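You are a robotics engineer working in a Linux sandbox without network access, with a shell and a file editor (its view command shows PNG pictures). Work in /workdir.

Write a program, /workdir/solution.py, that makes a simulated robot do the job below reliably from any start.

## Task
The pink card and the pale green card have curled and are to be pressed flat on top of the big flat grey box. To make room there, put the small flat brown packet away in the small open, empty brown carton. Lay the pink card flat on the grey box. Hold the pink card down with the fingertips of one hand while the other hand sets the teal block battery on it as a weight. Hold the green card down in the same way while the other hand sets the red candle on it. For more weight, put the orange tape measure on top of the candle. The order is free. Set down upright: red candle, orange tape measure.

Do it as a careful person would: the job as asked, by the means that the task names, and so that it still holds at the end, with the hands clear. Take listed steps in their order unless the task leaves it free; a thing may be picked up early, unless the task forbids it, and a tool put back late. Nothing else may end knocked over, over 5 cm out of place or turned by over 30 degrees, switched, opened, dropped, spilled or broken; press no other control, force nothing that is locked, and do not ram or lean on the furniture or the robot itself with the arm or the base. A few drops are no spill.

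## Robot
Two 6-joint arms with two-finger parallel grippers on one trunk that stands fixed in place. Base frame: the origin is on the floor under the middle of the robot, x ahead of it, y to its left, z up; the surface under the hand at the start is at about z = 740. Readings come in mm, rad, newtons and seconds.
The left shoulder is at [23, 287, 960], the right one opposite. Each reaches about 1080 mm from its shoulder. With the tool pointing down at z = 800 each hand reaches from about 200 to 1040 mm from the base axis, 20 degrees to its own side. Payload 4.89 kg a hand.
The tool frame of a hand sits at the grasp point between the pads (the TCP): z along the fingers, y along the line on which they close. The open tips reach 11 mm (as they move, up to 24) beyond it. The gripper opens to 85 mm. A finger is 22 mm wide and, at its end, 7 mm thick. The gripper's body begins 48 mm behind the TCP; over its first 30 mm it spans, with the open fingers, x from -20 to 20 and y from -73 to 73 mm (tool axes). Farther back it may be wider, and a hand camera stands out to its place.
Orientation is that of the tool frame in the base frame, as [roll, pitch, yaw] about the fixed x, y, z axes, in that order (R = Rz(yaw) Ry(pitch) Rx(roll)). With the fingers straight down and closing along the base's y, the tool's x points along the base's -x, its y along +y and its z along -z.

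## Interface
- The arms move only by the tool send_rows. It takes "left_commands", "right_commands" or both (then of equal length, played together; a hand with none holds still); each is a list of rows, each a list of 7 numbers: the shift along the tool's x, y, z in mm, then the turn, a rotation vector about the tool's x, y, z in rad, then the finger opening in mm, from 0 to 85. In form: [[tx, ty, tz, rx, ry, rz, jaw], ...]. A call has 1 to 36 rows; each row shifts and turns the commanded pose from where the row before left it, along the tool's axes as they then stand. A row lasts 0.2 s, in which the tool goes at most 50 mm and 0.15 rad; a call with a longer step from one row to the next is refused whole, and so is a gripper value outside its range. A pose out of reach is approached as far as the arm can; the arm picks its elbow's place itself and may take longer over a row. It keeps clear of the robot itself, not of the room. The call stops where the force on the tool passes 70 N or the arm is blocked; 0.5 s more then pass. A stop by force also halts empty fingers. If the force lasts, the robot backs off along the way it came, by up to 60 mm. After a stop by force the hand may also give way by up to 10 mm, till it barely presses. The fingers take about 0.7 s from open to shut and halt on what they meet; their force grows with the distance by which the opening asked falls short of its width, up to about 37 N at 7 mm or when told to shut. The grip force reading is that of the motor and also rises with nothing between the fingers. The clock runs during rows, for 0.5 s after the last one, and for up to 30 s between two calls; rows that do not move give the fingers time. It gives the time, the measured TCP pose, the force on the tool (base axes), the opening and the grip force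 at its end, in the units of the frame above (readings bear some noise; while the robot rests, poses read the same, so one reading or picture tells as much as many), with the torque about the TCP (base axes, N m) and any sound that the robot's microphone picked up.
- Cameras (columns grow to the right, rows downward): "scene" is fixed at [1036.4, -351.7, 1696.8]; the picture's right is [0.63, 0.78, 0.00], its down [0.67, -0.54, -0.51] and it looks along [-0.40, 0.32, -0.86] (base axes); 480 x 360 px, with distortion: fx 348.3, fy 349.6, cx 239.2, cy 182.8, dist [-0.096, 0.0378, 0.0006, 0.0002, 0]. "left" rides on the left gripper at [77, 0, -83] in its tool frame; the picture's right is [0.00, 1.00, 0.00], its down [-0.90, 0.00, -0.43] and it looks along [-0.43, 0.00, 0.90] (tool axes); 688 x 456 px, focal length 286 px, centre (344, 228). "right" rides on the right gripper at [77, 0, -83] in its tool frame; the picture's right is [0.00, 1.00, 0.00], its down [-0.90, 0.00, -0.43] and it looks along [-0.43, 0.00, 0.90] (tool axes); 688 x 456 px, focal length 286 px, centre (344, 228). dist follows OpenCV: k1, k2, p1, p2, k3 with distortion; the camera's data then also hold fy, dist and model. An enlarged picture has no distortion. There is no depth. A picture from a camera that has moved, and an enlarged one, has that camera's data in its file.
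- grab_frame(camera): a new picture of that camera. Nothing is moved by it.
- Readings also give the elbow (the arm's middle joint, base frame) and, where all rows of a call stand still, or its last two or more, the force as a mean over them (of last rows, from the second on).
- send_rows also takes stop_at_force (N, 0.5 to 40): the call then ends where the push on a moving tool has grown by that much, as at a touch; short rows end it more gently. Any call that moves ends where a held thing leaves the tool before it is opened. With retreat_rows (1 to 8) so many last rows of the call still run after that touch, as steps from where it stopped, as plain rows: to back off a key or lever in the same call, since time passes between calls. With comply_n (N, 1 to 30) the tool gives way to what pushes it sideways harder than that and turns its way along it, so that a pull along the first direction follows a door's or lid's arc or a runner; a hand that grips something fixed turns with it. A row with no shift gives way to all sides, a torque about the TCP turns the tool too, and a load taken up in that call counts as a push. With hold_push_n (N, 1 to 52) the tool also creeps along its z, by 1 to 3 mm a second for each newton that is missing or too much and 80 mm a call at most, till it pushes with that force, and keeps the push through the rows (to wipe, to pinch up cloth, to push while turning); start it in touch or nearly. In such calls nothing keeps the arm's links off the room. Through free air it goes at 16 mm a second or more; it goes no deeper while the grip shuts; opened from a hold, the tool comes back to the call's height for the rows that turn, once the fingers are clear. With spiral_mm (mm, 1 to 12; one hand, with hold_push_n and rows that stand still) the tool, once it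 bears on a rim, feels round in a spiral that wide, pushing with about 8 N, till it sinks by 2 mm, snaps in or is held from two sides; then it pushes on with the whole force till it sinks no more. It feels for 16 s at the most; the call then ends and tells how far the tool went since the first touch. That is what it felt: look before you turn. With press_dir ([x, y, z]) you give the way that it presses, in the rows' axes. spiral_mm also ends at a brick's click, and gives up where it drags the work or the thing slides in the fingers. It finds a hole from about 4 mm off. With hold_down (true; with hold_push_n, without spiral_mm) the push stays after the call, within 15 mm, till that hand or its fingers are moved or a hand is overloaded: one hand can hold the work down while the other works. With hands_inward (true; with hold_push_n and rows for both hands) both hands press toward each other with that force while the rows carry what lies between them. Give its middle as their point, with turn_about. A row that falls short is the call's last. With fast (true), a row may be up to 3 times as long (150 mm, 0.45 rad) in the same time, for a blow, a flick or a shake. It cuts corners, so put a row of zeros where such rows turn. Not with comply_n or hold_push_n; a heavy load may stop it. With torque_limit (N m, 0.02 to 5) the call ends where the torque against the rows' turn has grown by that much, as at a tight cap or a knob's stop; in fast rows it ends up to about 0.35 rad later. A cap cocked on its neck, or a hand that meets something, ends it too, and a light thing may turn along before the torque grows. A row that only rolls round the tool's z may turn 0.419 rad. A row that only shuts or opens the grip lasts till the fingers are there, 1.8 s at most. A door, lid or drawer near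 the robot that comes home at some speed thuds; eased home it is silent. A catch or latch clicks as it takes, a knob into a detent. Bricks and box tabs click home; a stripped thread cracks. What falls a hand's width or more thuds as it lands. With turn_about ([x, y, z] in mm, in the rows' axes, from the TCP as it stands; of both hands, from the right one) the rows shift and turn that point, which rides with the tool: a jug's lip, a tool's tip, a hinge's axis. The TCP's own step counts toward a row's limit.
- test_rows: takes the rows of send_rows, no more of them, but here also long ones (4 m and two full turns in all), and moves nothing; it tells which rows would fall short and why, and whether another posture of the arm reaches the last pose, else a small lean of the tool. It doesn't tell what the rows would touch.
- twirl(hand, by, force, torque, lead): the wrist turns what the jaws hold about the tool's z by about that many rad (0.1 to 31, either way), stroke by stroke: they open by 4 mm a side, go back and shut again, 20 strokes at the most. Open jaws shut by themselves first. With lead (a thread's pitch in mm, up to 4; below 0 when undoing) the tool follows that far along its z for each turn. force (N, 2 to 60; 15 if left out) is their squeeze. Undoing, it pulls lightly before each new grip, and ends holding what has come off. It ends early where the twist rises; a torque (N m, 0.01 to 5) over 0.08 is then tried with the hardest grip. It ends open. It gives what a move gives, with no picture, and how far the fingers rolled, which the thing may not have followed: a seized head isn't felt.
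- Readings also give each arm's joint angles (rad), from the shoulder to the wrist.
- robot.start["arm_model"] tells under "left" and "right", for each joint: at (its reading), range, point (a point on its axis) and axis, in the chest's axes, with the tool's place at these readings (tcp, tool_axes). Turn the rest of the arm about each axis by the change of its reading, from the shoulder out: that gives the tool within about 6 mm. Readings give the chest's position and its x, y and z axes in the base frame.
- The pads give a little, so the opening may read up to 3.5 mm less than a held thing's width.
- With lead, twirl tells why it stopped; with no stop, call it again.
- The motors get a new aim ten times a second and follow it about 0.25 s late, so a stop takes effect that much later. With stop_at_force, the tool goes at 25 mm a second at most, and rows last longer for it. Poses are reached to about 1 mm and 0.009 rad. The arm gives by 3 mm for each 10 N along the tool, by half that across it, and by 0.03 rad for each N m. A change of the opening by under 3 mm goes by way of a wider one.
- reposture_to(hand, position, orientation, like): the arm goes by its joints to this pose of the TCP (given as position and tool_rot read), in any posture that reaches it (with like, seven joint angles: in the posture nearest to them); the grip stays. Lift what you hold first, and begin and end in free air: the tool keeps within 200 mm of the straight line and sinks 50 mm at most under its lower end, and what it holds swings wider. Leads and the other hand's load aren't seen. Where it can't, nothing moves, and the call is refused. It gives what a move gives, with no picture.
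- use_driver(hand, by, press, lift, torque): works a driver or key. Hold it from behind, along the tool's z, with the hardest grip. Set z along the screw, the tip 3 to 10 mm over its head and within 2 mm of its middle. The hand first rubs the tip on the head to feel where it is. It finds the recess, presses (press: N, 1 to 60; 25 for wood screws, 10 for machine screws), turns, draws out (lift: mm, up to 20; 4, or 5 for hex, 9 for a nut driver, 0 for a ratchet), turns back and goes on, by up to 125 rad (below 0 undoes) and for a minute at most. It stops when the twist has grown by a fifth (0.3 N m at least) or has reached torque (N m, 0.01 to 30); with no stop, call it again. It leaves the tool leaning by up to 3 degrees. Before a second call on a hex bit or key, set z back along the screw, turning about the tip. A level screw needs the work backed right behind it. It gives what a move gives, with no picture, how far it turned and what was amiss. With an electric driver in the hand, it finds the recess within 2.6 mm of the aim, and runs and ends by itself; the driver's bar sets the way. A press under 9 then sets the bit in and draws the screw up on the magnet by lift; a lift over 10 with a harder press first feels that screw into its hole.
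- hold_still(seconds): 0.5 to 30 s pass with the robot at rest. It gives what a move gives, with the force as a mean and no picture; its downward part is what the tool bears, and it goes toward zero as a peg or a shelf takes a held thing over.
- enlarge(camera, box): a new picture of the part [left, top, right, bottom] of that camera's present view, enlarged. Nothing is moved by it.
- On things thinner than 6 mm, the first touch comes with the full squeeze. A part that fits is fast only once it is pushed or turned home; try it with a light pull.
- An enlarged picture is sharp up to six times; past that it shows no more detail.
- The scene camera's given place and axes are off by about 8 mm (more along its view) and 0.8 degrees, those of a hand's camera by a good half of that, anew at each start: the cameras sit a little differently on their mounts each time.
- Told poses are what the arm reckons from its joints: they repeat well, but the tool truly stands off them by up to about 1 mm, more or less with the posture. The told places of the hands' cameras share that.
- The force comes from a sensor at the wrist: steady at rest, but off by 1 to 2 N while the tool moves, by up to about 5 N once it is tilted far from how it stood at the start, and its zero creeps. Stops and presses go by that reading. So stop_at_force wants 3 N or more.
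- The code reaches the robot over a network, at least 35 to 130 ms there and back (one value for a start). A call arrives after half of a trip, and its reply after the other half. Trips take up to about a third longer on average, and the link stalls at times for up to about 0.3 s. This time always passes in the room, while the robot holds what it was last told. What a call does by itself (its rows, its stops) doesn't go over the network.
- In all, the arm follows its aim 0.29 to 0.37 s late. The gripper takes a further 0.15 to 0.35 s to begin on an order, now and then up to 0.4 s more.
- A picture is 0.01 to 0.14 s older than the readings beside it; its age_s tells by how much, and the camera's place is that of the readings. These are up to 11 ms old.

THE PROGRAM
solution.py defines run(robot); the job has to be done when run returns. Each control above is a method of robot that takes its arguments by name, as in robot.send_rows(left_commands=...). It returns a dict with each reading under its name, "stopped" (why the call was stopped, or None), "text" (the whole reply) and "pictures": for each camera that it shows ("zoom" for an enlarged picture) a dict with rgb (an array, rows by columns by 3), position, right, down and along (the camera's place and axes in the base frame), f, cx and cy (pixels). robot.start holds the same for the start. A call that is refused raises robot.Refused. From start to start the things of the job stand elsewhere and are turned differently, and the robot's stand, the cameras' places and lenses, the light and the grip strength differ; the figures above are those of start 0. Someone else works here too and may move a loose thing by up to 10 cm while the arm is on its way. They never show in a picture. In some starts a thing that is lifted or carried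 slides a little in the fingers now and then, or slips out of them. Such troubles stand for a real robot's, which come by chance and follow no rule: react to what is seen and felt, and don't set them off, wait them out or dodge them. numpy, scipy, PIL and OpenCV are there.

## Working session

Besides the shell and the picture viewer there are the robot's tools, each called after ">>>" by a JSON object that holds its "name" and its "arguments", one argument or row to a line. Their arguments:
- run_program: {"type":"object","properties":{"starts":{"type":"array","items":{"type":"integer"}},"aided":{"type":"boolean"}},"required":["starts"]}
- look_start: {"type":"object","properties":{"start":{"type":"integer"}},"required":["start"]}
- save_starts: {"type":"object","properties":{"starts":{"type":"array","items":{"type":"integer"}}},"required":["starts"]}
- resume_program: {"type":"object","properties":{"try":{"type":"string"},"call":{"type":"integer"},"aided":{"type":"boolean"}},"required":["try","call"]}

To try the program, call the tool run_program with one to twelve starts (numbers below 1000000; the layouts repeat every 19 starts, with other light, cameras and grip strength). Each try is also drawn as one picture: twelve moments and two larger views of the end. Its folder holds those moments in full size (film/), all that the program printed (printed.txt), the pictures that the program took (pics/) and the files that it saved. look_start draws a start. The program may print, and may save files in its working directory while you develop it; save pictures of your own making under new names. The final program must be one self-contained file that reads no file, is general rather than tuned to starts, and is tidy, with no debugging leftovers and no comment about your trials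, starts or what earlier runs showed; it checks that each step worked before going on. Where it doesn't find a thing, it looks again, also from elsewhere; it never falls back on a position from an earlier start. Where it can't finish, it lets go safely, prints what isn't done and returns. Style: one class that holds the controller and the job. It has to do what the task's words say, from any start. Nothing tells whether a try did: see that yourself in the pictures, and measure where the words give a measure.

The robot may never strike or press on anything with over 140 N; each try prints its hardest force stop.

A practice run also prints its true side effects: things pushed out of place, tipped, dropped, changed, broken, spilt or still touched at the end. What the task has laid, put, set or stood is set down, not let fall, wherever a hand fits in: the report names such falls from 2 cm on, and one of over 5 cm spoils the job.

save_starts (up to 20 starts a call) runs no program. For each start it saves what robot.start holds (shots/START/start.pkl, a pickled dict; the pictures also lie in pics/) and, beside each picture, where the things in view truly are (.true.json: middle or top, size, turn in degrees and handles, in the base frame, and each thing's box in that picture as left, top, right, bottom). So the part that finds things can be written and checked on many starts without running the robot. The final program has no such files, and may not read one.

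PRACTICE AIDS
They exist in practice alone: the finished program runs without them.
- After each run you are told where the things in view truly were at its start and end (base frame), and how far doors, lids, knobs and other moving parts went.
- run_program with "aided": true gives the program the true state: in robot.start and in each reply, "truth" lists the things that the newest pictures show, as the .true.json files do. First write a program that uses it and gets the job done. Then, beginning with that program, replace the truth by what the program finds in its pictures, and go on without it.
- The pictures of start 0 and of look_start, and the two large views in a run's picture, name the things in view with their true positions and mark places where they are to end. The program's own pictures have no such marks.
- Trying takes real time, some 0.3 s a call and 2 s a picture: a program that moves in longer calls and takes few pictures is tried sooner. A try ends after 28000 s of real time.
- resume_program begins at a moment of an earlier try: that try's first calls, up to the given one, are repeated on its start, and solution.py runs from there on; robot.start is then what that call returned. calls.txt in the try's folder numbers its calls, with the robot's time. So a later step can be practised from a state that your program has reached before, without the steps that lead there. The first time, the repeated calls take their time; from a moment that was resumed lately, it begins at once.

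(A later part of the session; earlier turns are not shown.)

>>> {"name": "run_program", "arguments": {
  "starts": [1,2,3,4,5,8,11,13],
  "aided": true
}}

```text
start 1: the program ran to its end; ended at 301 s after 168 calls; force stops 0; side effects: none; picture: runs/006_start1/film.png
truly, at the start (base frame, mm): flat packet middle [624.0, -90.0, 839.0], turned 3.0 degrees; small brown carton inside top [510.0, -410.0, 744.0], turned 0.0 degrees; index card middle [385.0, -150.0, 852.0], turned 0.0 degrees; box of napkin rings middle [621.0, -30.0, 785.0], turned 93.0 degrees; teal nine volt battery middle [373.0, 322.0, 748.0], turned -176.0 degrees; green index card middle [688.0, 35.0, 830.0], turned 3.0 degrees; red pillar candle middle [402.0, 18.0, 775.0], turned -39.0 degrees; orange tape measure middle [645.0, -326.0, 774.0], turned 150.0 degrees; small brown carton left flap middle [446.0, -410.0, 885.0], turned to 100.1 degrees (shut 0.0, open 150.0); sewing machine hand wheel middle [565.0, 341.0, 980.0], turned to -0.0 degrees (shut 0.0, open 360.0); sewing machine winder spindle middle [540.0, 404.0, 1046.0], turned to -0.0 degrees (shut 0.0, open 360.0); sewing machine bobbin winder middle [540.0, 412.0, 1043.0], slid to 0.0 (shut 0.0, open 12.0); small brown carton middle [510.0, -410.0, 790.0], turned 0.0 degrees; sewing machine stitch dial middle [487.0, 423.0, 980.0], turned to 0.0 degrees (shut 0.0, open 144.0); recipe tin lid middle [395.0, -150.0, 843.0], turned to -0.0 degrees (shut 0.0, open 100.0); sewing machine reverse button middle [497.0, 381.0, 875.0], slid to -0.0 (shut 0.0, open 3.0)
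truly, at the end (base frame, mm): flat packet middle [510.0, -451.0, 775.0], turned 0.0 degrees; small brown carton inside top [510.0, -410.0, 744.0], turned 0.0 degrees; index card middle [589.0, -85.0, 831.0], turned 42.0 degrees; box of napkin rings middle [621.0, -30.0, 785.0], turned 93.0 degrees; teal nine volt battery middle [599.0, -76.0, 841.0], turned 132.0 degrees; green index card middle [689.0, 35.0, 830.0], turned 3.0 degrees; red pillar candle middle [698.0, 36.0, 866.0], turned -80.0 degrees; orange tape measure middle [699.0, 35.0, 935.0], turned -163.0 degrees; sewing machine bobbin winder middle [540.0, 412.0, 1043.0], slid to 0.0 (shut 0.0, open 12.0); computer tower disc tray middle [426.0, -665.0, 1064.0], slid to 0.0 (shut 0.0, open 140.0); sewing machine hand wheel middle [565.0, 341.0, 980.0], turned to -0.0 degrees (shut 0.0, open 360.0); small brown carton left flap middle [446.0, -410.0, 885.0], turned to 100.1 degrees (shut 0.0, open 150.0); sewing machine middle [544.0, 546.0, 908.0], turned -86.0 degrees; computer tower middle [577.0, -662.0, 928.0], turned -89.0 degrees
truly, parts that move: small brown carton left flap turns from 0 (shut) to 150 (open) degrees: 100.1 at the start, 100.1 to 100.1 on the way, 100.1 at the end; sewing machine hand wheel turns from 0 (shut) to 360 (open) degrees: -0 at the start, -0 to -0 on the way, -0 at the end; sewing machine winder spindle turns from 0 (shut) to 360 (open) degrees: -0 at the start, -0 to -0 on the way, -0 at the end; sewing machine bobbin winder slides from 0 (shut) to 12 (open) mm: 0 at the start, 0 to 0 on the way, 0 at the end; sewing machine stitch dial turns from 0 (shut) to 144 (open) degrees: 0 at the start, 0 to 0 on the way, 0 at the end; recipe tin lid turns from 0 (shut) to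 100 (open) degrees: -0 at the start, -0 to -0 on the way, -0 at the end; sewing machine reverse button slides from 0 (shut) to 3 (open) mm: -0 at the start, -0 to -0 on the way, -0 at the end; small white box front flap turns from 0 (shut) to 150 (open) degrees: 92 at the start, 92 to 92 on the way, 92 at the end
the right arm did not arrive (it fell short)
The job is done.

start 2: the program ran to its end; ended at 363 s after 202 calls; force stops 0; side effects: none; picture: runs/006_start2/film.png
truly, at the start (base frame, mm): flat packet middle [670.0, 50.0, 839.0], turned -90.0 degrees; small brown carton inside top [610.0, -310.0, 744.0], turned 0.0 degrees; index card middle [485.0, -50.0, 852.0], turned 0.0 degrees; box of napkin rings middle [730.0, 50.0, 785.0], turned 0.0 degrees; teal nine volt battery middle [470.0, 410.0, 748.0], turned -90.0 degrees; green index card middle [792.0, -20.0, 830.0], turned -90.0 degrees; red pillar candle middle [714.0, 233.0, 775.0], turned -158.0 degrees; orange tape measure middle [866.0, -197.0, 774.0], turned 66.0 degrees; small brown carton left flap middle [546.0, -310.0, 885.0], turned to 100.1 degrees (shut 0.0, open 150.0); sewing machine winder spindle middle [640.0, 504.0, 1046.0], turned to -0.0 degrees (shut 0.0, open 360.0); sewing machine hand wheel middle [665.0, 441.0, 980.0], turned to -0.0 degrees (shut 0.0, open 360.0); sewing machine bobbin winder middle [640.0, 512.0, 1043.0], slid to 0.0 (shut 0.0, open 12.0); small brown carton middle [610.0, -310.0, 790.0], turned 0.0 degrees; sewing machine stitch dial middle [587.0, 523.0, 980.0], turned to 0.0 degrees (shut 0.0, open 144.0); computer tower middle [677.0, -562.0, 928.0], turned -89.0 degrees; sewing machine reverse button middle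 [597.0, 481.0, 875.0], slid to -0.0 (shut 0.0, open 3.0)
truly, at the end (base frame, mm): flat packet middle [610.0, -344.0, 775.0], turned 180.0 degrees; index card middle [710.0, 78.0, 831.0], turned 46.0 degrees; box of napkin rings middle [730.0, 50.0, 785.0], turned 0.0 degrees; teal nine volt battery middle [720.0, 86.0, 841.0], turned -133.0 degrees; green index card middle [792.0, -20.0, 830.0], turned -90.0 degrees; red pillar candle middle [790.0, -32.0, 866.0], turned -155.0 degrees; orange tape measure middle [792.0, -33.0, 935.0], turned 90.0 degrees; sewing machine winder spindle middle [640.0, 504.0, 1046.0], turned to -0.0 degrees (shut 0.0, open 360.0); sewing machine bobbin winder middle [640.0, 512.0, 1043.0], slid to 0.0 (shut 0.0, open 12.0); sewing machine stitch dial middle [587.0, 523.0, 980.0], turned to 0.0 degrees (shut 0.0, open 144.0); sewing machine hand wheel middle [665.0, 441.0, 980.0], turned to -0.0 degrees (shut 0.0, open 360.0); computer tower disc tray middle [526.0, -565.0, 1064.0], slid to 0.0 (shut 0.0, open 140.0); computer tower eject button middle [469.0, -621.0, 1042.0], slid to -0.0 (shut 0.0, open 3.0); computer tower power button middle [467.0, -566.0, 920.0], slid to -0.0 (shut 0.0, open 3.0); sewing machine middle [644.0, 646.0, 908.0], turned -86.0 degrees
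truly, parts that move: small brown carton left flap turns from 0 (shut) to 150 (open) degrees: 100.1 at the start, 100.1 to 100.1 on the way, 100.1 at the end; sewing machine winder spindle turns from 0 (shut) to 360 (open) degrees: -0 at the start, -0 to -0 on the way, -0 at the end; sewing machine hand wheel turns from 0 (shut) to 360 (open) degrees: -0 at the start, -0 to -0 on the way, -0 at the end; sewing machine bobbin winder slides from 0 (shut) to 12 (open) mm: 0 at the start, 0 to 0 on the way, 0 at the end; sewing machine stitch dial turns from 0 (shut) to 144 (open) degrees: 0 at the start, 0 to 0 on the way, 0 at the end; sewing machine reverse button slides from 0 (shut) to 3 (open) mm: -0 at the start, -0 to -0 on the way, -0 at the end; small white box front flap turns from 0 (shut) to 150 (open) degrees: 92 at the start, 92 to 92 on the way, 92 at the end; computer tower disc tray slides from 0 (shut) to 140 (open) mm: 0 at the start, 0 to 0 on the way, 0 at the end
The job is done.

start 3: the program ran to its end; ended at 293 s after 173 calls; force stops 0; side effects: none; picture: runs/006_start3/film.png
truly, at the start (base frame, mm): flat packet middle [620.0, 31.0, 839.0], turned -97.0 degrees; small brown carton inside top [560.0, -310.0, 744.0], turned 0.0 degrees; index card middle [435.0, -50.0, 852.0], turned 0.0 degrees; box of napkin rings middle [680.0, 23.0, 785.0], turned -7.0 degrees; teal nine volt battery middle [432.0, 429.0, 748.0], turned -2.0 degrees; green index card middle [733.0, -54.0, 830.0], turned -97.0 degrees; red pillar candle middle [732.0, 332.0, 775.0], turned -51.0 degrees; orange tape measure middle [790.0, -171.0, 774.0], turned 176.0 degrees; sewing machine hand wheel middle [615.0, 441.0, 980.0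], turned to -0.0 degrees (shut 0.0, open 360.0); small white box front flap middle [350.0, 259.0, 864.0], turned to 92.0 degrees (shut 0.0, open 150.0); sewing machine winder spindle middle [590.0, 504.0, 1046.0], turned to -0.0 degrees (shut 0.0, open 360.0); sewing machine bobbin winder middle [590.0, 512.0, 1043.0], slid to 0.0 (shut 0.0, open 12.0); sewing machine stitch dial middle [537.0, 523.0, 980.0], turned to 0.0 degrees (shut 0.0, open 144.0); sewing machine reverse button middle [547.0, 481.0, 875.0], slid to -0.0 (shut 0.0, open 3.0); small white box middle [395.0, 265.0, 782.0], turned -82.0 degrees; small brown carton left flap middle [496.0, -310.0, 885.0], turned to 100.1 degrees (shut 0.0, open 150.0)
truly, at the end (base frame, mm): flat packet middle [560.0, -368.0, 775.0], turned 180.0 degrees; small brown carton inside top [560.0, -310.0, 744.0], turned 0.0 degrees; index card middle [617.0, 25.0, 831.0], turned -96.0 degrees; box of napkin rings middle [680.0, 23.0, 785.0], turned -7.0 degrees; teal nine volt battery middle [621.0, 44.0, 841.0], turned -97.0 degrees; green index card middle [733.0, -54.0, 830.0], turned -97.0 degrees; red pillar candle middle [731.0, -65.0, 866.0], turned -58.0 degrees; orange tape measure middle [731.0, -64.0, 935.0], turned -172.0 degrees; sewing machine winder spindle middle [590.0, 504.0, 1046.0], turned to -0.0 degrees (shut 0.0, open 360.0); sewing machine bobbin winder middle [590.0, 512.0, 1043.0], slid to 0.0 (shut 0.0, open 12.0); sewing machine hand wheel middle [615.0, 441.0, 980.0], turned to -0.0 degrees (shut 0.0, open 360.0); computer tower middle [627.0, -562.0, 928.0], turned -89.0 degrees; small brown carton left flap middle [496.0, -310.0, 885.0], turned to 100.1 degrees (shut 0.0, open 150.0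); sewing machine middle [594.0, 646.0, 908.0], turned -86.0 degrees; sewing machine power switch middle [572.0, 445.0, 825.0], slid to 0.0 (shut 0.0, open 14.0)
truly, parts that move: sewing machine hand wheel turns from 0 (shut) to 360 (open) degrees: -0 at the start, -0 to -0 on the way, -0 at the end; small white box front flap turns from 0 (shut) to 150 (open) degrees: 92 at the start, 92 to 92 on the way, 92 at the end; sewing machine winder spindle turns from 0 (shut) to 360 (open) degrees: -0 at the start, -0 to -0 on the way, -0 at the end; sewing machine bobbin winder slides from 0 (shut) to 12 (open) mm: 0 at the start, 0 to 0 on the way, 0 at the end; sewing machine stitch dial turns from 0 (shut) to 144 (open) degrees: 0 at the start, 0 to 0 on the way, 0 at the end; sewing machine reverse button slides from 0 (shut) to 3 (open) mm: -0 at the start, -0 to -0 on the way, -0 at the end; small brown carton left flap turns from 0 (shut) to 150 (open) degrees: 100.1 at the start, 100.1 to 100.1 on the way, 100.1 at the end; recipe tin lid turns from 0 (shut) to 100 (open) degrees: -0 at the start, -0 to -0 on the way, -0 at the end
the left arm did not arrive (it fell short)
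The job is done.

start 4: the program ran to its end; ended at 305 s after 173 calls; force stops 0; side effects: none; picture: runs/006_start4/film.png
truly, at the start (base frame, mm): flat packet middle [600.0, -101.0, 839.0], turned -2.0 degrees; small brown carton inside top [510.0, -410.0, 744.0], turned 0.0 degrees; index card middle [385.0, -150.0, 852.0], turned 0.0 degrees; box of napkin rings middle [602.0, -41.0, 785.0], turned 88.0 degrees; teal nine volt battery middle [381.0, 324.0, 748.0], turned -85.0 degrees; green index card middle [674.0, 19.0, 830.0], turned -2.0 degrees; red pillar candle middle [718.0, 314.0, 775.0], turned -146.0 degrees; orange tape measure middle [638.0, -269.0, 774.0], turned -17.0 degrees; sewing machine hand wheel middle [565.0, 341.0, 980.0], turned to -0.0 degrees (shut 0.0, open 360.0); sewing machine winder spindle middle [540.0, 404.0, 1046.0], turned to -0.0 degrees (shut 0.0, open 360.0); sewing machine bobbin winder middle [540.0, 412.0, 1043.0], slid to 0.0 (shut 0.0, open 12.0); sewing machine stitch dial middle [487.0, 423.0, 980.0], turned to 0.0 degrees (shut 0.0, open 144.0); sewing machine reverse button middle [497.0, 381.0, 875.0], slid to -0.0 (shut 0.0, open 3.0); sewing machine start and stop button middle [494.0, 426.0, 875.0], slid to -0.0 (shut 0.0, open 3.0); sewing machine power switch middle [522.0, 345.0, 825.0], slid to 0.0 (shut 0.0, open 14.0); small brown carton left flap middle [446.0, -410.0, 885.0], turned to 100.1 degrees (shut 0.0, open 150.0)
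truly, at the end (base frame, mm): flat packet middle [502.0, -390.0, 787.0], turned 180.0 degrees; small brown carton inside top [510.0, -410.0, 744.0], turned 0.0 degrees; index card middle [533.0, -99.0, 831.0], turned 68.0 degrees; box of napkin rings middle [602.0, -41.0, 785.0], turned 88.0 degrees; teal nine volt battery middle [539.0, -89.0, 841.0], turned -113.0 degrees; green index card middle [674.0, 19.0, 830.0], turned -2.0 degrees; red pillar candle middle [662.0, 20.0, 866.0], turned 153.0 degrees; orange tape measure middle [661.0, 14.0, 935.0], turned -1.0 degrees; sewing machine winder spindle middle [540.0, 404.0, 1046.0], turned to -0.0 degrees (shut 0.0, open 360.0); sewing machine bobbin winder middle [540.0, 412.0, 1043.0], slid to 0.0 (shut 0.0, open 12.0); computer tower disc tray middle [426.0, -665.0, 1064.0], slid to 0.0 (shut 0.0, open 140.0); sewing machine stitch dial middle [487.0, 423.0, 980.0], turned to 0.0 degrees (shut 0.0, open 144.0); sewing machine hand wheel middle [565.0, 341.0, 980.0], turned to -0.0 degrees (shut 0.0, open 360.0); small brown carton left flap middle [445.0, -410.0, 885.0], turned to 100.1 degrees (shut 0.0, open 150.0); sewing machine middle [544.0, 546.0, 908.0], turned -86.0 degrees; sewing machine reverse button middle [497.0, 381.0, 875.0], slid to -0.0 (shut 0.0, open 3.0)
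truly, parts that move: sewing machine hand wheel turns from 0 (shut) to 360 (open) degrees: -0 at the start, -0 to -0 on the way, -0 at the end; sewing machine winder spindle turns from 0 (shut) to 360 (open) degrees: -0 at the start, -0 to -0 on the way, -0 at the end; sewing machine bobbin winder slides from 0 (shut) to 12 (open) mm: 0 at the start, 0 to 0 on the way, 0 at the end; sewing machine stitch dial turns from 0 (shut) to 144 (open) degrees: 0 at the start, 0 to 0 on the way, 0 at the end; sewing machine reverse button slides from 0 (shut) to 3 (open) mm: -0 at the start, -0 to -0 on the way, -0 at the end; sewing machine start and stop button slides from 0 (shut) to 3 (open) mm: -0 at the start, -0 to -0 on the way, -0 at the end; sewing machine power switch slides from 0 (shut) to 14 (open) mm: 0 at the start, 0 to 0 on the way, 0 at the end; small brown carton left flap turns from 0 (shut) to 150 (open) degrees: 100.1 at the start, 100.1 to 100.1 on the way, 100.1 at the end
row 1 steps farther than a row can; nothing moved
The job is done.

start 5: the program ran to its end; ended at 423 s after 236 calls; force stops 0; side effects: none; picture: runs/006_start5/film.png
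truly, at the start (base frame, mm): flat packet middle [836.0, -5.0, 839.0], turned 177.0 degrees; small brown carton inside top [660.0, -360.0, 744.0], turned 0.0 degrees; index card middle [535.0, -100.0, 852.0], turned 0.0 degrees; box of napkin rings middle [833.0, -65.0, 785.0], turned -93.0 degrees; teal nine volt battery middle [522.0, 442.0, 748.0], turned -169.0 degrees; green index card middle [760.0, -124.0, 830.0], turned 177.0 degrees; red pillar candle middle [645.0, 254.0, 775.0], turned -129.0 degrees; orange tape measure middle [780.0, -284.0, 774.0], turned -173.0 degrees; sewing machine hand wheel middle [715.0, 391.0, 980.0], turned to -0.0 degrees (shut 0.0, open 360.0); sewing machine winder spindle middle [690.0, 454.0, 1046.0], turned to -0.0 degrees (shut 0.0, open 360.0); sewing machine bobbin winder middle [690.0, 462.0, 1043.0], slid to 0.0 (shut 0.0, open 12.0); small brown carton left flap middle [596.0, -360.0, 885.0], turned to 100.1 degrees (shut 0.0, open 150.0); sewing machine stitch dial middle [637.0, 473.0, 980.0], turned to 0.0 degrees (shut 0.0, open 144.0); sewing machine reverse button middle [647.0, 431.0, 875.0], slid to -0.0 (shut 0.0, open 3.0); sewing machine power switch middle [672.0, 395.0, 825.0], slid to 0.0 (shut 0.0, open 14.0); sewing machine start and stop button middle [644.0, 476.0, 875.0], slid to -0.0 (shut 0.0, open 3.0)
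truly, at the end (base frame, mm): flat packet middle [660.0, -400.0, 775.0], turned 180.0 degrees; small brown carton inside top [660.0, -360.0, 744.0], turned 0.0 degrees; index card middle [813.0, -9.0, 831.0], turned -2.0 degrees; box of napkin rings middle [833.0, -65.0, 785.0], turned -93.0 degrees; teal nine volt battery middle [802.0, -9.0, 841.0], turned 148.0 degrees; green index card middle [760.0, -124.0, 830.0], turned 177.0 degrees; red pillar candle middle [772.0, -123.0, 866.0], turned -102.0 degrees; orange tape measure middle [772.0, -121.0, 935.0], turned -165.0 degrees; sewing machine winder spindle middle [690.0, 454.0, 1046.0], turned to -0.0 degrees (shut 0.0, open 360.0); sewing machine bobbin winder middle [690.0, 462.0, 1043.0], slid to 0.0 (shut 0.0, open 12.0); computer tower disc tray middle [576.0, -615.0, 1064.0], slid to 0.0 (shut 0.0, open 140.0); computer tower eject button middle [519.0, -671.0, 1042.0], slid to -0.0 (shut 0.0, open 3.0); sewing machine hand wheel middle [715.0, 391.0, 980.0], turned to -0.0 degrees (shut 0.0, open 360.0); computer tower power button middle [517.0, -616.0, 920.0], slid to -0.0 (shut 0.0, open 3.0); sewing machine start and stop button middle [644.0, 476.0, 875.0], slid to -0.0 (shut 0.0, open 3.0); small brown carton left flap middle [595.0, -360.0, 885.0], turned to 100.1 degrees (shut 0.0, open 150.0)
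truly, parts that move: sewing machine hand wheel turns from 0 (shut) to 360 (open) degrees: -0 at the start, -0 to -0 on the way, -0 at the end; sewing machine winder spindle turns from 0 (shut) to 360 (open) degrees: -0 at the start, -0 to -0 on the way, -0 at the end; sewing machine bobbin winder slides from 0 (shut) to 12 (open) mm: 0 at the start, 0 to 0 on the way, 0 at the end; small brown carton left flap turns from 0 (shut) to 150 (open) degrees: 100.1 at the start, 100.1 to 100.1 on the way, 100.1 at the end; sewing machine stitch dial turns from 0 (shut) to 144 (open) degrees: 0 at the start, 0 to 0 on the way, 0 at the end; sewing machine reverse button slides from 0 (shut) to 3 (open) mm: -0 at the start, -0 to -0 on the way, -0 at the end; sewing machine power switch slides from 0 (shut) to 14 (open) mm: 0 at the start, 0 to 0 on the way, 0 at the end; sewing machine start and stop button slides from 0 (shut) to 3 (open) mm: -0 at the start, -0 to -0 on the way, -0 at the end
the tape measure was not gripped (the fingers closed on something else)
the tape measure was not gripped (the fingers closed on something else)
The job is done.

start 8: the program ran to its end; ended at 443 s after 246 calls; force stops 0; side effects: none; picture: runs/006_start8/film.png
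truly, at the start (base frame, mm): flat packet middle [643.0, 370.0, 839.0], turned -79.0 degrees; index card middle [435.0, 300.0, 852.0], turned 0.0 degrees; box of napkin rings middle [702.0, 382.0, 785.0], turned 11.0 degrees; teal nine volt battery middle [420.0, 760.0, 748.0], turned -90.0 degrees; green index card middle [776.0, 325.0, 830.0], turned -79.0 degrees; red pillar candle middle [753.0, 811.0, 775.0], turned -63.0 degrees; orange tape measure middle [713.0, 152.0, 774.0], turned 11.0 degrees; small brown carton left flap middle [496.0, 40.0, 885.0], turned to 100.1 degrees (shut 0.0, open 150.0); small white box front flap middle [350.0, 609.0, 864.0], turned to 92.0 degrees (shut 0.0, open 150.0); computer tower disc tray middle [476.0, -215.0, 1064.0], slid to 0.0 (shut 0.0, open 140.0); recipe tin lid middle [445.0, 300.0, 843.0], turned to -0.0 degrees (shut 0.0, open 100.0); small white box middle [395.0, 615.0, 782.0], turned -82.0 degrees; computer tower power button middle [417.0, -216.0, 920.0], slid to -0.0 (shut 0.0, open 3.0); recipe tin middle [450.0, 300.0, 790.0], turned -90.0 degrees; sewing machine hand wheel middle [615.0, 791.0, 980.0], turned to -0.0 degrees (shut 0.0, open 360.0); small brown carton middle [560.0, 40.0, 790.0], turned 0.0 degrees
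truly, at the end (base frame, mm): flat packet middle [560.0, 41.0, 775.0], turned 180.0 degrees; small brown carton inside top [560.0, 40.0, 744.0], turned 0.0 degrees; index card middle [437.0, 299.0, 852.0], turned 0.0 degrees; box of napkin rings middle [702.0, 382.0, 785.0], turned 11.0 degrees; teal nine volt battery middle [420.0, 760.0, 748.0], turned -90.0 degrees; green index card middle [776.0, 325.0, 830.0], turned -79.0 degrees; red pillar candle middle [751.0, 810.0, 775.0], turned -62.0 degrees; orange tape measure middle [713.0, 152.0, 774.0], turned 11.0 degrees; computer tower eject button middle [419.0, -271.0, 1042.0], slid to -0.0 (shut 0.0, open 3.0); small white box front flap middle [350.0, 609.0, 864.0], turned to 92.0 degrees (shut 0.0, open 150.0); sewing machine hand wheel middle [615.0, 791.0, 980.0], turned to -0.0 degrees (shut 0.0, open 360.0); computer tower middle [627.0, -212.0, 928.0], turned -89.0 degrees
truly, parts that move: small brown carton left flap turns from 0 (shut) to 150 (open) degrees: 100.1 at the start, 100.1 to 100.1 on the way, 100.1 at the end; small white box front flap turns from 0 (shut) to 150 (open) degrees: 92 at the start, 92 to 92 on the way, 92 at the end; computer tower disc tray slides from 0 (shut) to 140 (open) mm: 0 at the start, 0 to 0 on the way, 0 at the end; recipe tin lid turns from 0 (shut) to 100 (open) degrees: -0 at the start, -0 to -0 on the way, -0 at the end; computer tower power button slides from 0 (shut) to 3 (open) mm: -0 at the start, -0 to -0 on the way, -0 at the end; sewing machine hand wheel turns from 0 (shut) to 360 (open) degrees: -0 at the start, -0 to -0 on the way, -0 at the end; sewing machine winder spindle turns from 0 (shut) to 360 (open) degrees: -0 at the start, -0 to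 -0 on the way, -0 at the end; computer tower eject button slides from 0 (shut) to 3 (open) mm: -0 at the start, -0 to -0 on the way, -0 at the end
the left arm did not arrive (it fell short)
the left hand did not arrive (it fell short)
the left arm did not arrive (it fell short)
row 1 steps farther than a row can; nothing moved
the left hand did not arrive (it fell short)
things do not stay where they were seen
no clear way for the left arm
there is no clear way to move the candle
there is no clear way to move the candle
there is no clear way to move the candle
things do not stay where they were seen
things do not stay where they were seen
Not in place: pink card, battery, candle, tape measure

start 11: the program ran to its end; ended at 591 s after 324 calls; force stops 0; side effects: none; picture: runs/006_start11/film.png
truly, at the start (base frame, mm): flat packet middle [813.0, 127.0, 839.0], turned -94.0 degrees; small brown carton inside top [560.0, -360.0, 744.0], turned 0.0 degrees; index card middle [435.0, -100.0, 852.0], turned 0.0 degrees; box of napkin rings middle [873.0, 123.0, 785.0], turned -4.0 degrees; teal nine volt battery middle [420.0, 360.0, 748.0], turned -90.0 degrees; green index card middle [930.0, 49.0, 830.0], turned -94.0 degrees; red pillar candle middle [770.0, 365.0, 775.0], turned -42.0 degrees; orange tape measure middle [575.0, -163.0, 774.0], turned 159.0 degrees; sewing machine hand wheel middle [615.0, 391.0, 980.0], turned to -0.0 degrees (shut 0.0, open 360.0); sewing machine winder spindle middle [590.0, 454.0, 1046.0], turned to -0.0 degrees (shut 0.0, open 360.0); sewing machine bobbin winder middle [590.0, 462.0, 1043.0], slid to 0.0 (shut 0.0, open 12.0); sewing machine stitch dial middle [537.0, 473.0, 980.0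], turned to 0.0 degrees (shut 0.0, open 144.0); recipe tin lid middle [445.0, -100.0, 843.0], turned to -0.0 degrees (shut 0.0, open 100.0); small brown carton left flap middle [496.0, -360.0, 885.0], turned to 100.1 degrees (shut 0.0, open 150.0); sewing machine reverse button middle [547.0, 431.0, 875.0], slid to -0.0 (shut 0.0, open 3.0); small white box front flap middle [350.0, 209.0, 864.0], turned to 92.0 degrees (shut 0.0, open 150.0)
truly, at the end (base frame, mm): flat packet middle [560.0, -410.0, 775.0], turned 180.0 degrees; small brown carton inside top [560.0, -360.0, 744.0], turned 0.0 degrees; index card middle [823.0, 158.0, 831.0], turned 59.0 degrees; box of napkin rings middle [873.0, 123.0, 785.0], turned -4.0 degrees; teal nine volt battery middle [831.0, 170.0, 841.0], turned -122.0 degrees; green index card middle [930.0, 49.0, 830.0], turned -94.0 degrees; red pillar candle middle [824.0, 433.0, 775.0], turned -41.0 degrees; orange tape measure middle [575.0, -163.0, 774.0], turned 159.0 degrees; sewing machine winder spindle middle [590.0, 454.0, 1046.0], turned to -0.0 degrees (shut 0.0, open 360.0); sewing machine bobbin winder middle [589.0, 462.0, 1043.0], slid to 0.0 (shut 0.0, open 12.0); computer tower disc tray middle [476.0, -615.0, 1064.0], slid to 0.0 (shut 0.0, open 140.0); computer tower eject button middle [419.0, -671.0, 1042.0], slid to -0.0 (shut 0.0, open 3.0); sewing machine hand wheel middle [614.0, 391.0, 980.0], turned to 0.0 degrees (shut 0.0, open 360.0); computer tower power button middle [417.0, -616.0, 920.0], slid to -0.0 (shut 0.0, open 3.0); small brown carton left flap middle [496.0, -360.0, 885.0], turned to 100.1 degrees (shut 0.0, open 150.0); computer tower middle [627.0, -612.0, 928.0], turned -89.0 degrees
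truly, parts that move: sewing machine hand wheel turns from 0 (shut) to 360 (open) degrees: -0 at the start, -0 to -0 on the way, 0 at the end; sewing machine winder spindle turns from 0 (shut) to 360 (open) degrees: -0 at the start, -0 to -0 on the way, -0 at the end; sewing machine bobbin winder slides from 0 (shut) to 12 (open) mm: 0 at the start, 0 to 0 on the way, 0 at the end; sewing machine stitch dial turns from 0 (shut) to 144 (open) degrees: 0 at the start, 0 to 0 on the way, 0 at the end; recipe tin lid turns from 0 (shut) to 100 (open) degrees: -0 at the start, -0 to -0 on the way, -0 at the end; small brown carton left flap turns from 0 (shut) to 150 (open) degrees: 100.1 at the start, 100.1 to 100.1 on the way, 100.1 at the end; sewing machine reverse button slides from 0 (shut) to 3 (open) mm: -0 at the start, -0 to -0 on the way, -0 at the end; small white box front flap turns from 0 (shut) to 150 (open) degrees: 92 at the start, 92 to 92 on the way, 92 at the end
no clear way for the left arm
no clear way for the left arm
the candle was not gripped (stopped in row 16 (left hand): the arm was blocked (forearm on something outside); the commanded pose is now the measured one)
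no clear way for the left arm
the candle met nothing on its way down
there is no clear way to move the pink card
the left hand did not arrive (it fell short)
the candle met nothing on its way down
there is no clear way to move the pink card
there is no clear way to move the pink card
there is no clear way to move the pink card
Not in place: pink card, battery, candle, tape measure

start 13: the program ran to its end; ended at 315 s after 164 calls; force stops 0; side effects: none; picture: runs/006_start13/film.png
truly, at the start (base frame, mm): flat packet middle [852.0, 11.0, 839.0], turned -84.0 degrees; index card middle [635.0, -100.0, 852.0], turned 0.0 degrees; box of napkin rings middle [912.0, 18.0, 785.0], turned 6.0 degrees; teal nine volt battery middle [620.0, 360.0, 748.0], turned -90.0 degrees; green index card middle [982.0, -45.0, 830.0], turned -84.0 degrees; red pillar candle middle [745.0, 273.0, 775.0], turned -8.0 degrees; orange tape measure middle [903.0, -221.0, 774.0], turned -164.0 degrees; small white box front flap middle [550.0, 209.0, 864.0], turned to 92.0 degrees (shut 0.0, open 150.0); small brown carton left flap middle [696.0, -360.0, 885.0], turned to 100.1 degrees (shut 0.0, open 150.0); recipe tin lid middle [645.0, -100.0, 843.0], turned to -0.0 degrees (shut 0.0, open 100.0); small white box middle [595.0, 215.0, 782.0], turned -82.0 degrees; sewing machine winder spindle middle [790.0, 454.0, 1046.0], turned to -0.0 degrees (shut 0.0, open 360.0); sewing machine bobbin winder middle [790.0, 462.0, 1043.0], slid to 0.0 (shut 0.0, open 12.0); sewing machine hand wheel middle [815.0, 391.0, 980.0], turned to -0.0 degrees (shut 0.0, open 360.0); recipe tin middle [650.0, -100.0, 790.0], turned -90.0 degrees; computer tower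 power button middle [617.0, -616.0, 920.0], slid to -0.0 (shut 0.0, open 3.0)
truly, at the end (base frame, mm): flat packet middle [760.0, -417.0, 775.0], turned 180.0 degrees; index card middle [855.0, 78.0, 831.0], turned 9.0 degrees; box of napkin rings middle [912.0, 18.0, 785.0], turned 6.0 degrees; teal nine volt battery middle [870.0, 78.0, 841.0], turned -172.0 degrees; green index card middle [982.0, -45.0, 830.0], turned -83.0 degrees; red pillar candle middle [979.0, -33.0, 866.0], turned -166.0 degrees; orange tape measure middle [980.0, -31.0, 935.0], turned -53.0 degrees; computer tower disc tray middle [676.0, -615.0, 1064.0], slid to 0.0 (shut 0.0, open 140.0); computer tower eject button middle [619.0, -671.0, 1042.0], slid to -0.0 (shut 0.0, open 3.0); sewing machine winder spindle middle [790.0, 454.0, 1046.0], turned to -0.0 degrees (shut 0.0, open 360.0); sewing machine bobbin winder middle [790.0, 462.0, 1043.0], slid to 0.0 (shut 0.0, open 12.0); sewing machine stitch dial middle [737.0, 473.0, 980.0], turned to 0.0 degrees (shut 0.0, open 144.0); computer tower power button middle [617.0, -616.0, 920.0], slid to -0.0 (shut 0.0, open 3.0); sewing machine hand wheel middle [815.0, 391.0, 980.0], turned to -0.0 degrees (shut 0.0, open 360.0); small brown carton left flap middle [695.0, -360.0, 885.0], turned to 100.1 degrees (shut 0.0, open 150.0)
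truly, parts that move: small white box front flap turns from 0 (shut) to 150 (open) degrees: 92 at the start, 92 to 92 on the way, 92 at the end; small brown carton left flap turns from 0 (shut) to 150 (open) degrees: 100.1 at the start, 100.1 to 100.1 on the way, 100.1 at the end; recipe tin lid turns from 0 (shut) to 100 (open) degrees: -0 at the start, -0 to -0 on the way, -0 at the end; sewing machine winder spindle turns from 0 (shut) to 360 (open) degrees: -0 at the start, -0 to -0 on the way, -0 at the end; sewing machine bobbin winder slides from 0 (shut) to 12 (open) mm: 0 at the start, 0 to 0 on the way, 0 at the end; sewing machine hand wheel turns from 0 (shut) to 360 (open) degrees: -0 at the start, -0 to -0 on the way, -0 at the end; computer tower power button slides from 0 (shut) to 3 (open) mm: -0 at the start, -0 to -0 on the way, -0 at the end; sewing machine stitch dial turns from 0 (shut) to 144 (open) degrees: 0 at the start, 0 to 0 on the way, 0 at the end
The job is done.
```

```bash
cd /workdir
for s in 1 3 4; do echo == $s; grep -B4 -A1 '!!' runs/006_start$s/log.txt | cut -c1-200; done; echo == 8; grep -B2 '!!' runs/006_start8/log.txt | cut -c1-200
```

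```text
== 1
  99.4 #57      =track pink card True <[384.2, -150.0, 852.9] y-0 z[0.13, 0.03, 0.99]> TRUE [385.0, -150.0, 852.0] y0.0 t7 [0.96,0.73,0.97]
  99.4 #57     =settle 0.72
 104.4 #60     =set_jaw -15.00 right <[328.7, -200.5, 862.7] y-10 z[0.18, 0.98, -0.03]> gap 2.4 F[-0.4, 1.2, -1.0]
 106.2 #61    carry right . .
 107.9 #62      !! travel RuntimeError('the right arm did not arrive (it fell short)') 
 107.9 #62  work_on pink card . 1
== 3
  96.3 #60      =track pink card True <[434.9, -51.1, 854.7] y-0 z[0.1, -0.02, 0.99]> TRUE [435.0, -50.0, 852.0] y0.0 t7 [0.97,0.97,0.98]
  96.3 #60     =settle 0.48
 101.0 #63     =set_jaw -15.00 left <[365.5, -8.5, 863.8] y-131 z[0.76, -0.65, -0.07]> gap 2.6 F[0.0, 2.1, -1.3]
 102.7 #64    carry left . .
 104.4 #65      !! travel RuntimeError('the left arm did not arrive (it fell short)') 
 104.4 #65  work_on pink card . 1
== 4
  77.5 #51     =travel right <[487.8, -91.8, 902.6] y-150 z[-0.61, -0.35, -0.71]> gap 85.0 F[-0.5, 2.4, -1.1] q[ 0.43  0.67  1.3   1.18  1.63 -0.06]
  77.5 #51    =watch right
  77.5 #52    =track pink card True <[385.8, -150.2, 853.9] y-0 z[0.11, 0.0, 0.99]> TRUE [385.0, -150.0, 852.0] y0.0 t7 [0.97,0.75]
  77.5 #52    take pink card . .
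  84.3 #54      !! travel Refused('row 1 steps farther than a row can; nothing moved') Traceback (most recent call last):
  File "solution.py", line 1420, in outer
== 8
  87.9 #59    =track pink card True <[436.0, 299.9, 853.2] y0 z[0.1, -0.02, 0.99]> TRUE [435.0, 300.0, 852.0] y0.0 t7 [0.97,0.98]
  87.9 #59    take pink card . .
  94.2 #60      !! travel RuntimeError('the left arm did not arrive (it fell short)') 
--
 117.7 #69     =settle 0.40
 122.9 #72     =set_jaw -15.00 left <[372.4, 346.9, 862.7] y35 z[0.57, -0.82, -0.06]> gap 2.4 F[-1.4, 1.0, -0.5]
 124.5 #73     !! take RuntimeError('the left hand did not arrive (it fell short)') 
--
 124.5 #73   put_back left
 124.5 #73    carry left . .
 125.7 #74      !! travel RuntimeError('the left arm did not arrive (it fell short)') 
--
 148.1 #84    =track pink card True <[437.1, 299.5, 854.1] y-1 z[0.1, 0.0, 1.0]> TRUE [435.0, 299.0, 852.0] y-1.0 t6 [0.98,0.99]
 148.1 #84    take pink card . .
 155.6 #86      !! travel Refused('row 1 steps farther than a row can; nothing moved') Traceback (most recent call last):
--
 223.5 #125    =settle 0.24
 228.7 #128    =set_jaw -15.00 left <[371.4, 347.2, 863.6] y34 z[0.55, -0.83, -0.06]> gap 2.4 F[-0.5, 1.0, -0.6]
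 230.3 #129    !! take RuntimeError('the left hand did not arrive (it fell short)') 
--
 234.7 #133    =travel left <[372.3, 346.3, 902.3] y34 z[0.56, -0.83, -0.07]> gap 2.4 F[-0.3, 0.0, -1.2] q[-1.28  0.05  2.73  1.31  0.69  1.71]
 234.7 #133    =settle 0.00
 234.7 #133    !! carry RuntimeError('things do not stay where they were seen') 
--
 259.2 #144     make_way left None
 262.2 #145     make_way right A
 264.0 #146     !! travel RuntimeError('no clear way for the left arm') 
--
 264.0 #146  weight_card candle
 264.0 #146   take candle .
 264.0 #146    !! take RuntimeError('there is no clear way to move the candle') 
--
 270.7 #148  weight_card candle
 270.7 #148   take candle .
 270.7 #148    !! take RuntimeError('there is no clear way to move the candle') 
--
 273.2 #150  weight_card candle
 273.2 #150   take candle .
 273.2 #150    !! take RuntimeError('there is no clear way to move the candle') 
--
 367.9 #204    =track green card True <[778.1, 326.0, 830.5] y101 z[0.0, 0.0, 1.0]> TRUE [776.0, 325.0, 830.0] y-79.0 t90 [0.99]
 367.9 #204   =settle 0.29
 367.9 #204   !! weight_card RuntimeError('things do not stay where they were seen') 
--
 413.4 #233    =track green card True <[778.0, 326.4, 830.5] y101 z[0.0, 0.0, 1.0]> TRUE [776.0, 325.0, 830.0] y-79.0 t90 [0.99]
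 413.4 #233   =settle 0.14
 413.4 #233   !! weight_card RuntimeError('things do not stay where they were seen') 
```

```bash
cd /workdir && f(){ grep "^$2 " runs/006_start$1/texts.txt | cut -c1-${3:-900}; echo; }; f 1 61; f 1 62; f 3 65; f 4 53 1200; f 8 60; f 8 73; f 8 74
```

```text
61 send_rows {} time: 106.2 left_position: [383.3, -80.6, 993.7] left_tool_rot: [3.136, 0.784, 1.567] left_force: [-1.0, -2.4, 1.1] left_moment: [0.33, -0.05, 0.07] left_finger_gap: 84.7 left_finger_force: 0.0 left_joint angles: [0.501, 0.136, 0.0, 2.159, 2.744, 0.904, -0.913] left_elbow: [106.9, 385.9, 1381.1] right_position: [328.9, -200.3, 917.5] right_tool_rot: [-1.602, 0.115, -0.182] right_force: [-0.3, 1.7, -1.1] right_moment: [0.11, -0.06, -0.09] right_finger_gap: 2.4 right_finger_force: 31.8 right_joint angles: [-0.714, 0.049, 0.0, 2.683, 1.222, 0.536, 1.738] right_elbow: [80.0, -428.1, 1385.1] right joints allow a turn about the tool's z of: [1.222, -2.443] chest position: [0.0, -0.1, 960.0] chest axes: [[1.0, 0.0, 0.0], [0.0, 1.0, 0.0], [0.0, 0.0, 1.0]]

62 send_rows {} time: 107.9 left_position: [383.1, -80.5, 993.8] left_tool_rot: [3.136, 0.786, 1.567] left_force: [-1.2, -1.6, 1.0] left_moment: [0.26, -0.08, 0.09] left_finger_gap: 84.7 left_finger_force: 0.0 left_joint angles: [0.501, 0.136, 0.0, 2.159, 2.744, 0.904, -0.913] left_elbow: [106.9, 385.9, 1381.1] right_position: [319.7, -265.6, 1020.4] right_tool_rot: [-1.607, 0.115, -0.187] right_force: [0.1, 1.3, -1.3] right_moment: [0.16, -0.04, -0.02] right_finger_gap: 2.4 right_finger_force: 31.5 right_joint angles: [-0.986, -0.309, 0.0, 2.525, 0.695, 0.805, 1.721] right_elbow: [-5.0, -307.9, 1364.9] right hand out of reach, approached as far as the arm can: row 4 (row 4: the arm would meet the robot's body; short by 28.0 mm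 and 0.0 rad) right joints allow a turn about the tool's z of: [0.698, -1.222] chest position: [-0.1, -0.0, 960.0] chest axes: [[1.0, 0.0, 0.0001], [0.0, 1.0, -0.0

65 send_rows {} time: 104.4 left_position: [310.2, 80.0, 975.4] left_tool_rot: [-1.647, -0.051, -2.269] left_force: [-0.2, 1.2, -1.8] left_moment: [-0.09, -0.14, -0.05] left_finger_gap: 2.6 left_finger_force: 26.2 left_joint angles: [0.475, -0.319, 0.0, 2.649, 0.681, -1.344, -1.538] left_elbow: [-62.0, 475.1, 1362.9] left hand out of reach, approached as far as the arm can: row 4 (row 4: the arm would meet the robot's body; short by 19.0 mm and 0.0 rad) right_position: [400.2, -109.7, 994.3] right_tool_rot: [-3.141, 0.787, -2.1] right_force: [-3.2, 0.4, 0.3] right_moment: [-0.04, -0.32, -0.33] right_finger_gap: 85.1 right_finger_force: 0.0 right_joint angles: [0.108, -0.271, 0.0, 2.552, 2.819, 0.965, -0.763] right_elbow: [-54.0, -425.1, 1369.0] left joints allow a turn about the tool's z of: [1.396, -4.538] chest position: [0.0, 0.2, 960.1] chest axes: [[1.0, 0.0001, 0.0], [-0.0001, 1.0,

53 send_rows {} time: 84.3 left_position: [606.6, 191.4, 1300.4] left_tool_rot: [-3.138, 0.178, 2.704] left_force: [0.4, 0.3, 0.4] left_moment: [-0.07, 0.1, -0.02] left_finger_gap: 85.1 left_finger_force: 0.2 left_joint angles: [0.145, 0.164, 0.0, 1.033, 1.367, 1.517, -0.288] left_elbow: [128.1, 402.9, 1379.0] right_position: [188.0, -289.2, 925.7] right_tool_rot: [-2.458, 0.028, 1.63] right_force: [0.2, 1.6, -1.0] right_moment: [-0.17, 0.13, 0.1] right_finger_gap: 25.3 right_finger_force: 0.0 right_joint angles: [0.038, -0.326, 0.0, 2.393, 1.382, 1.606, 1.573] right_elbow: [-76.9, -418.0, 1362.1] right hand out of reach, approached as far as the arm can: row 28 (row 28: the arm would meet the robot's body; short by 6.0 mm and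 0.035 rad) right joints allow a turn about the tool's z of: [1.396, -4.538] chest position: [0.1, 0.0, 960.2] chest axes: [[1.0, 0.0, 0.0001], [0.0, 1.0, 0.0], [-0.0001, 0.0, 1.0]]

60 send_rows {} time: 94.2 left_position: [338.4, 363.9, 990.2] left_tool_rot: [1.708, -0.009, 0.368] left_force: [-0.7, 0.5, 0.0] left_moment: [0.07, -0.08, 0.1] left_finger_gap: 25.6 left_finger_force: 0.1 left_joint angles: [-1.271, -0.243, 0.0, 2.508, 0.869, 0.909, 1.67] left_elbow: [36.1, 320.0, 1371.8] left hand out of reach, approached as far as the arm can: row 26 (row 26: the arm would meet the robot's body; short by 16.0 mm and 0.122 rad) right_position: [480.2, -469.6, 1261.4] right_tool_rot: [-3.14, 0.0, 2.344] right_force: [-0.1, 0.2, 0.0] right_moment: [-0.02, -0.04, 0.01] right_finger_gap: 85.2 right_finger_force: 0.1 right_joint angles: [-0.438, -0.166, 0.0, 1.414, 1.248, 1.573, 0.36] right_elbow: [-0.9, -384.2, 1378.9] left joints allow a turn about the tool's z of: [0.349, 0.0] chest position: [0.1, 0.1, 960.0] chest axes: [[1.0, 0.0, 0.0], [0.0, 1.0, 0.0], [0.0, 0.0, 1

73 send_rows {} time: 124.5 left_position: [372.3, 347.1, 894.5] left_tool_rot: [1.627, 0.072, 0.609] left_force: [-0.7, 0.9, -0.6] left_moment: [0.01, -0.11, 0.02] left_finger_gap: 2.4 left_finger_force: 24.1 left_joint angles: [-1.295, 0.108, 0.0, 2.738, 1.363, 0.691, 1.71] left_elbow: [78.9, 462.1, 1383.0] left hand out of reach, approached as far as the arm can: row 4 (row 4: the arm would meet the robot's body; short by 11.0 mm and 0.0 rad) right_position: [446.0, 285.9, 1008.6] right_tool_rot: [3.14, 0.436, -1.047] right_force: [0.3, 0.6, 0.1] right_moment: [-0.06, 0.03, 0.06] right_finger_gap: 85.2 right_finger_force: 0.1 right_joint angles: [0.777, 0.663, 0.0, 1.11, 1.885, 1.148, -1.295] right_elbow: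 [242.1, -232.1, 1294.9] left joints allow a turn about the tool's z of: [1.92, -1.222] chest position: [0.1, 0.1, 960.0] chest axes: [[1.0, 0.0, 0.0], [0.0, 1.0, 0.0], [0.0, 0.0, 1.0

74 send_rows {} time: 125.7 left_position: [372.3, 347.0, 894.5] left_tool_rot: [1.627, 0.072, 0.609] left_force: [-0.8, 0.6, -0.3] left_moment: [0.06, -0.08, 0.05] left_finger_gap: 2.4 left_finger_force: 24.1 left_joint angles: [-1.295, 0.108, 0.0, 2.738, 1.363, 0.691, 1.71] left_elbow: [78.9, 462.1, 1383.0] left hand out of reach, approached as far as the arm can: row 1 (row 1: the arm would meet the robot's body; short by 23.0 mm and 0.017 rad) right_position: [446.0, 285.9, 1008.6] right_tool_rot: [3.14, 0.436, -1.047] right_force: [0.0, 1.1, 0.1] right_moment: [-0.11, -0.02, 0.06] right_finger_gap: 85.2 right_finger_force: 0.1 right_joint angles: [0.777, 0.663, 0.0, 1.11, 1.885, 1.148, -1.295] right_elbow: [242.1, -232.1, 1294.9] left joints allow a turn about the tool's z of: [1.92, -1.222] chest position: [0.1, 0.1, 960.0] chest axes: [[1.0, 0.0, 0.0], [0.0, 1.0, 0.0], [0.0, 0.0, 
```

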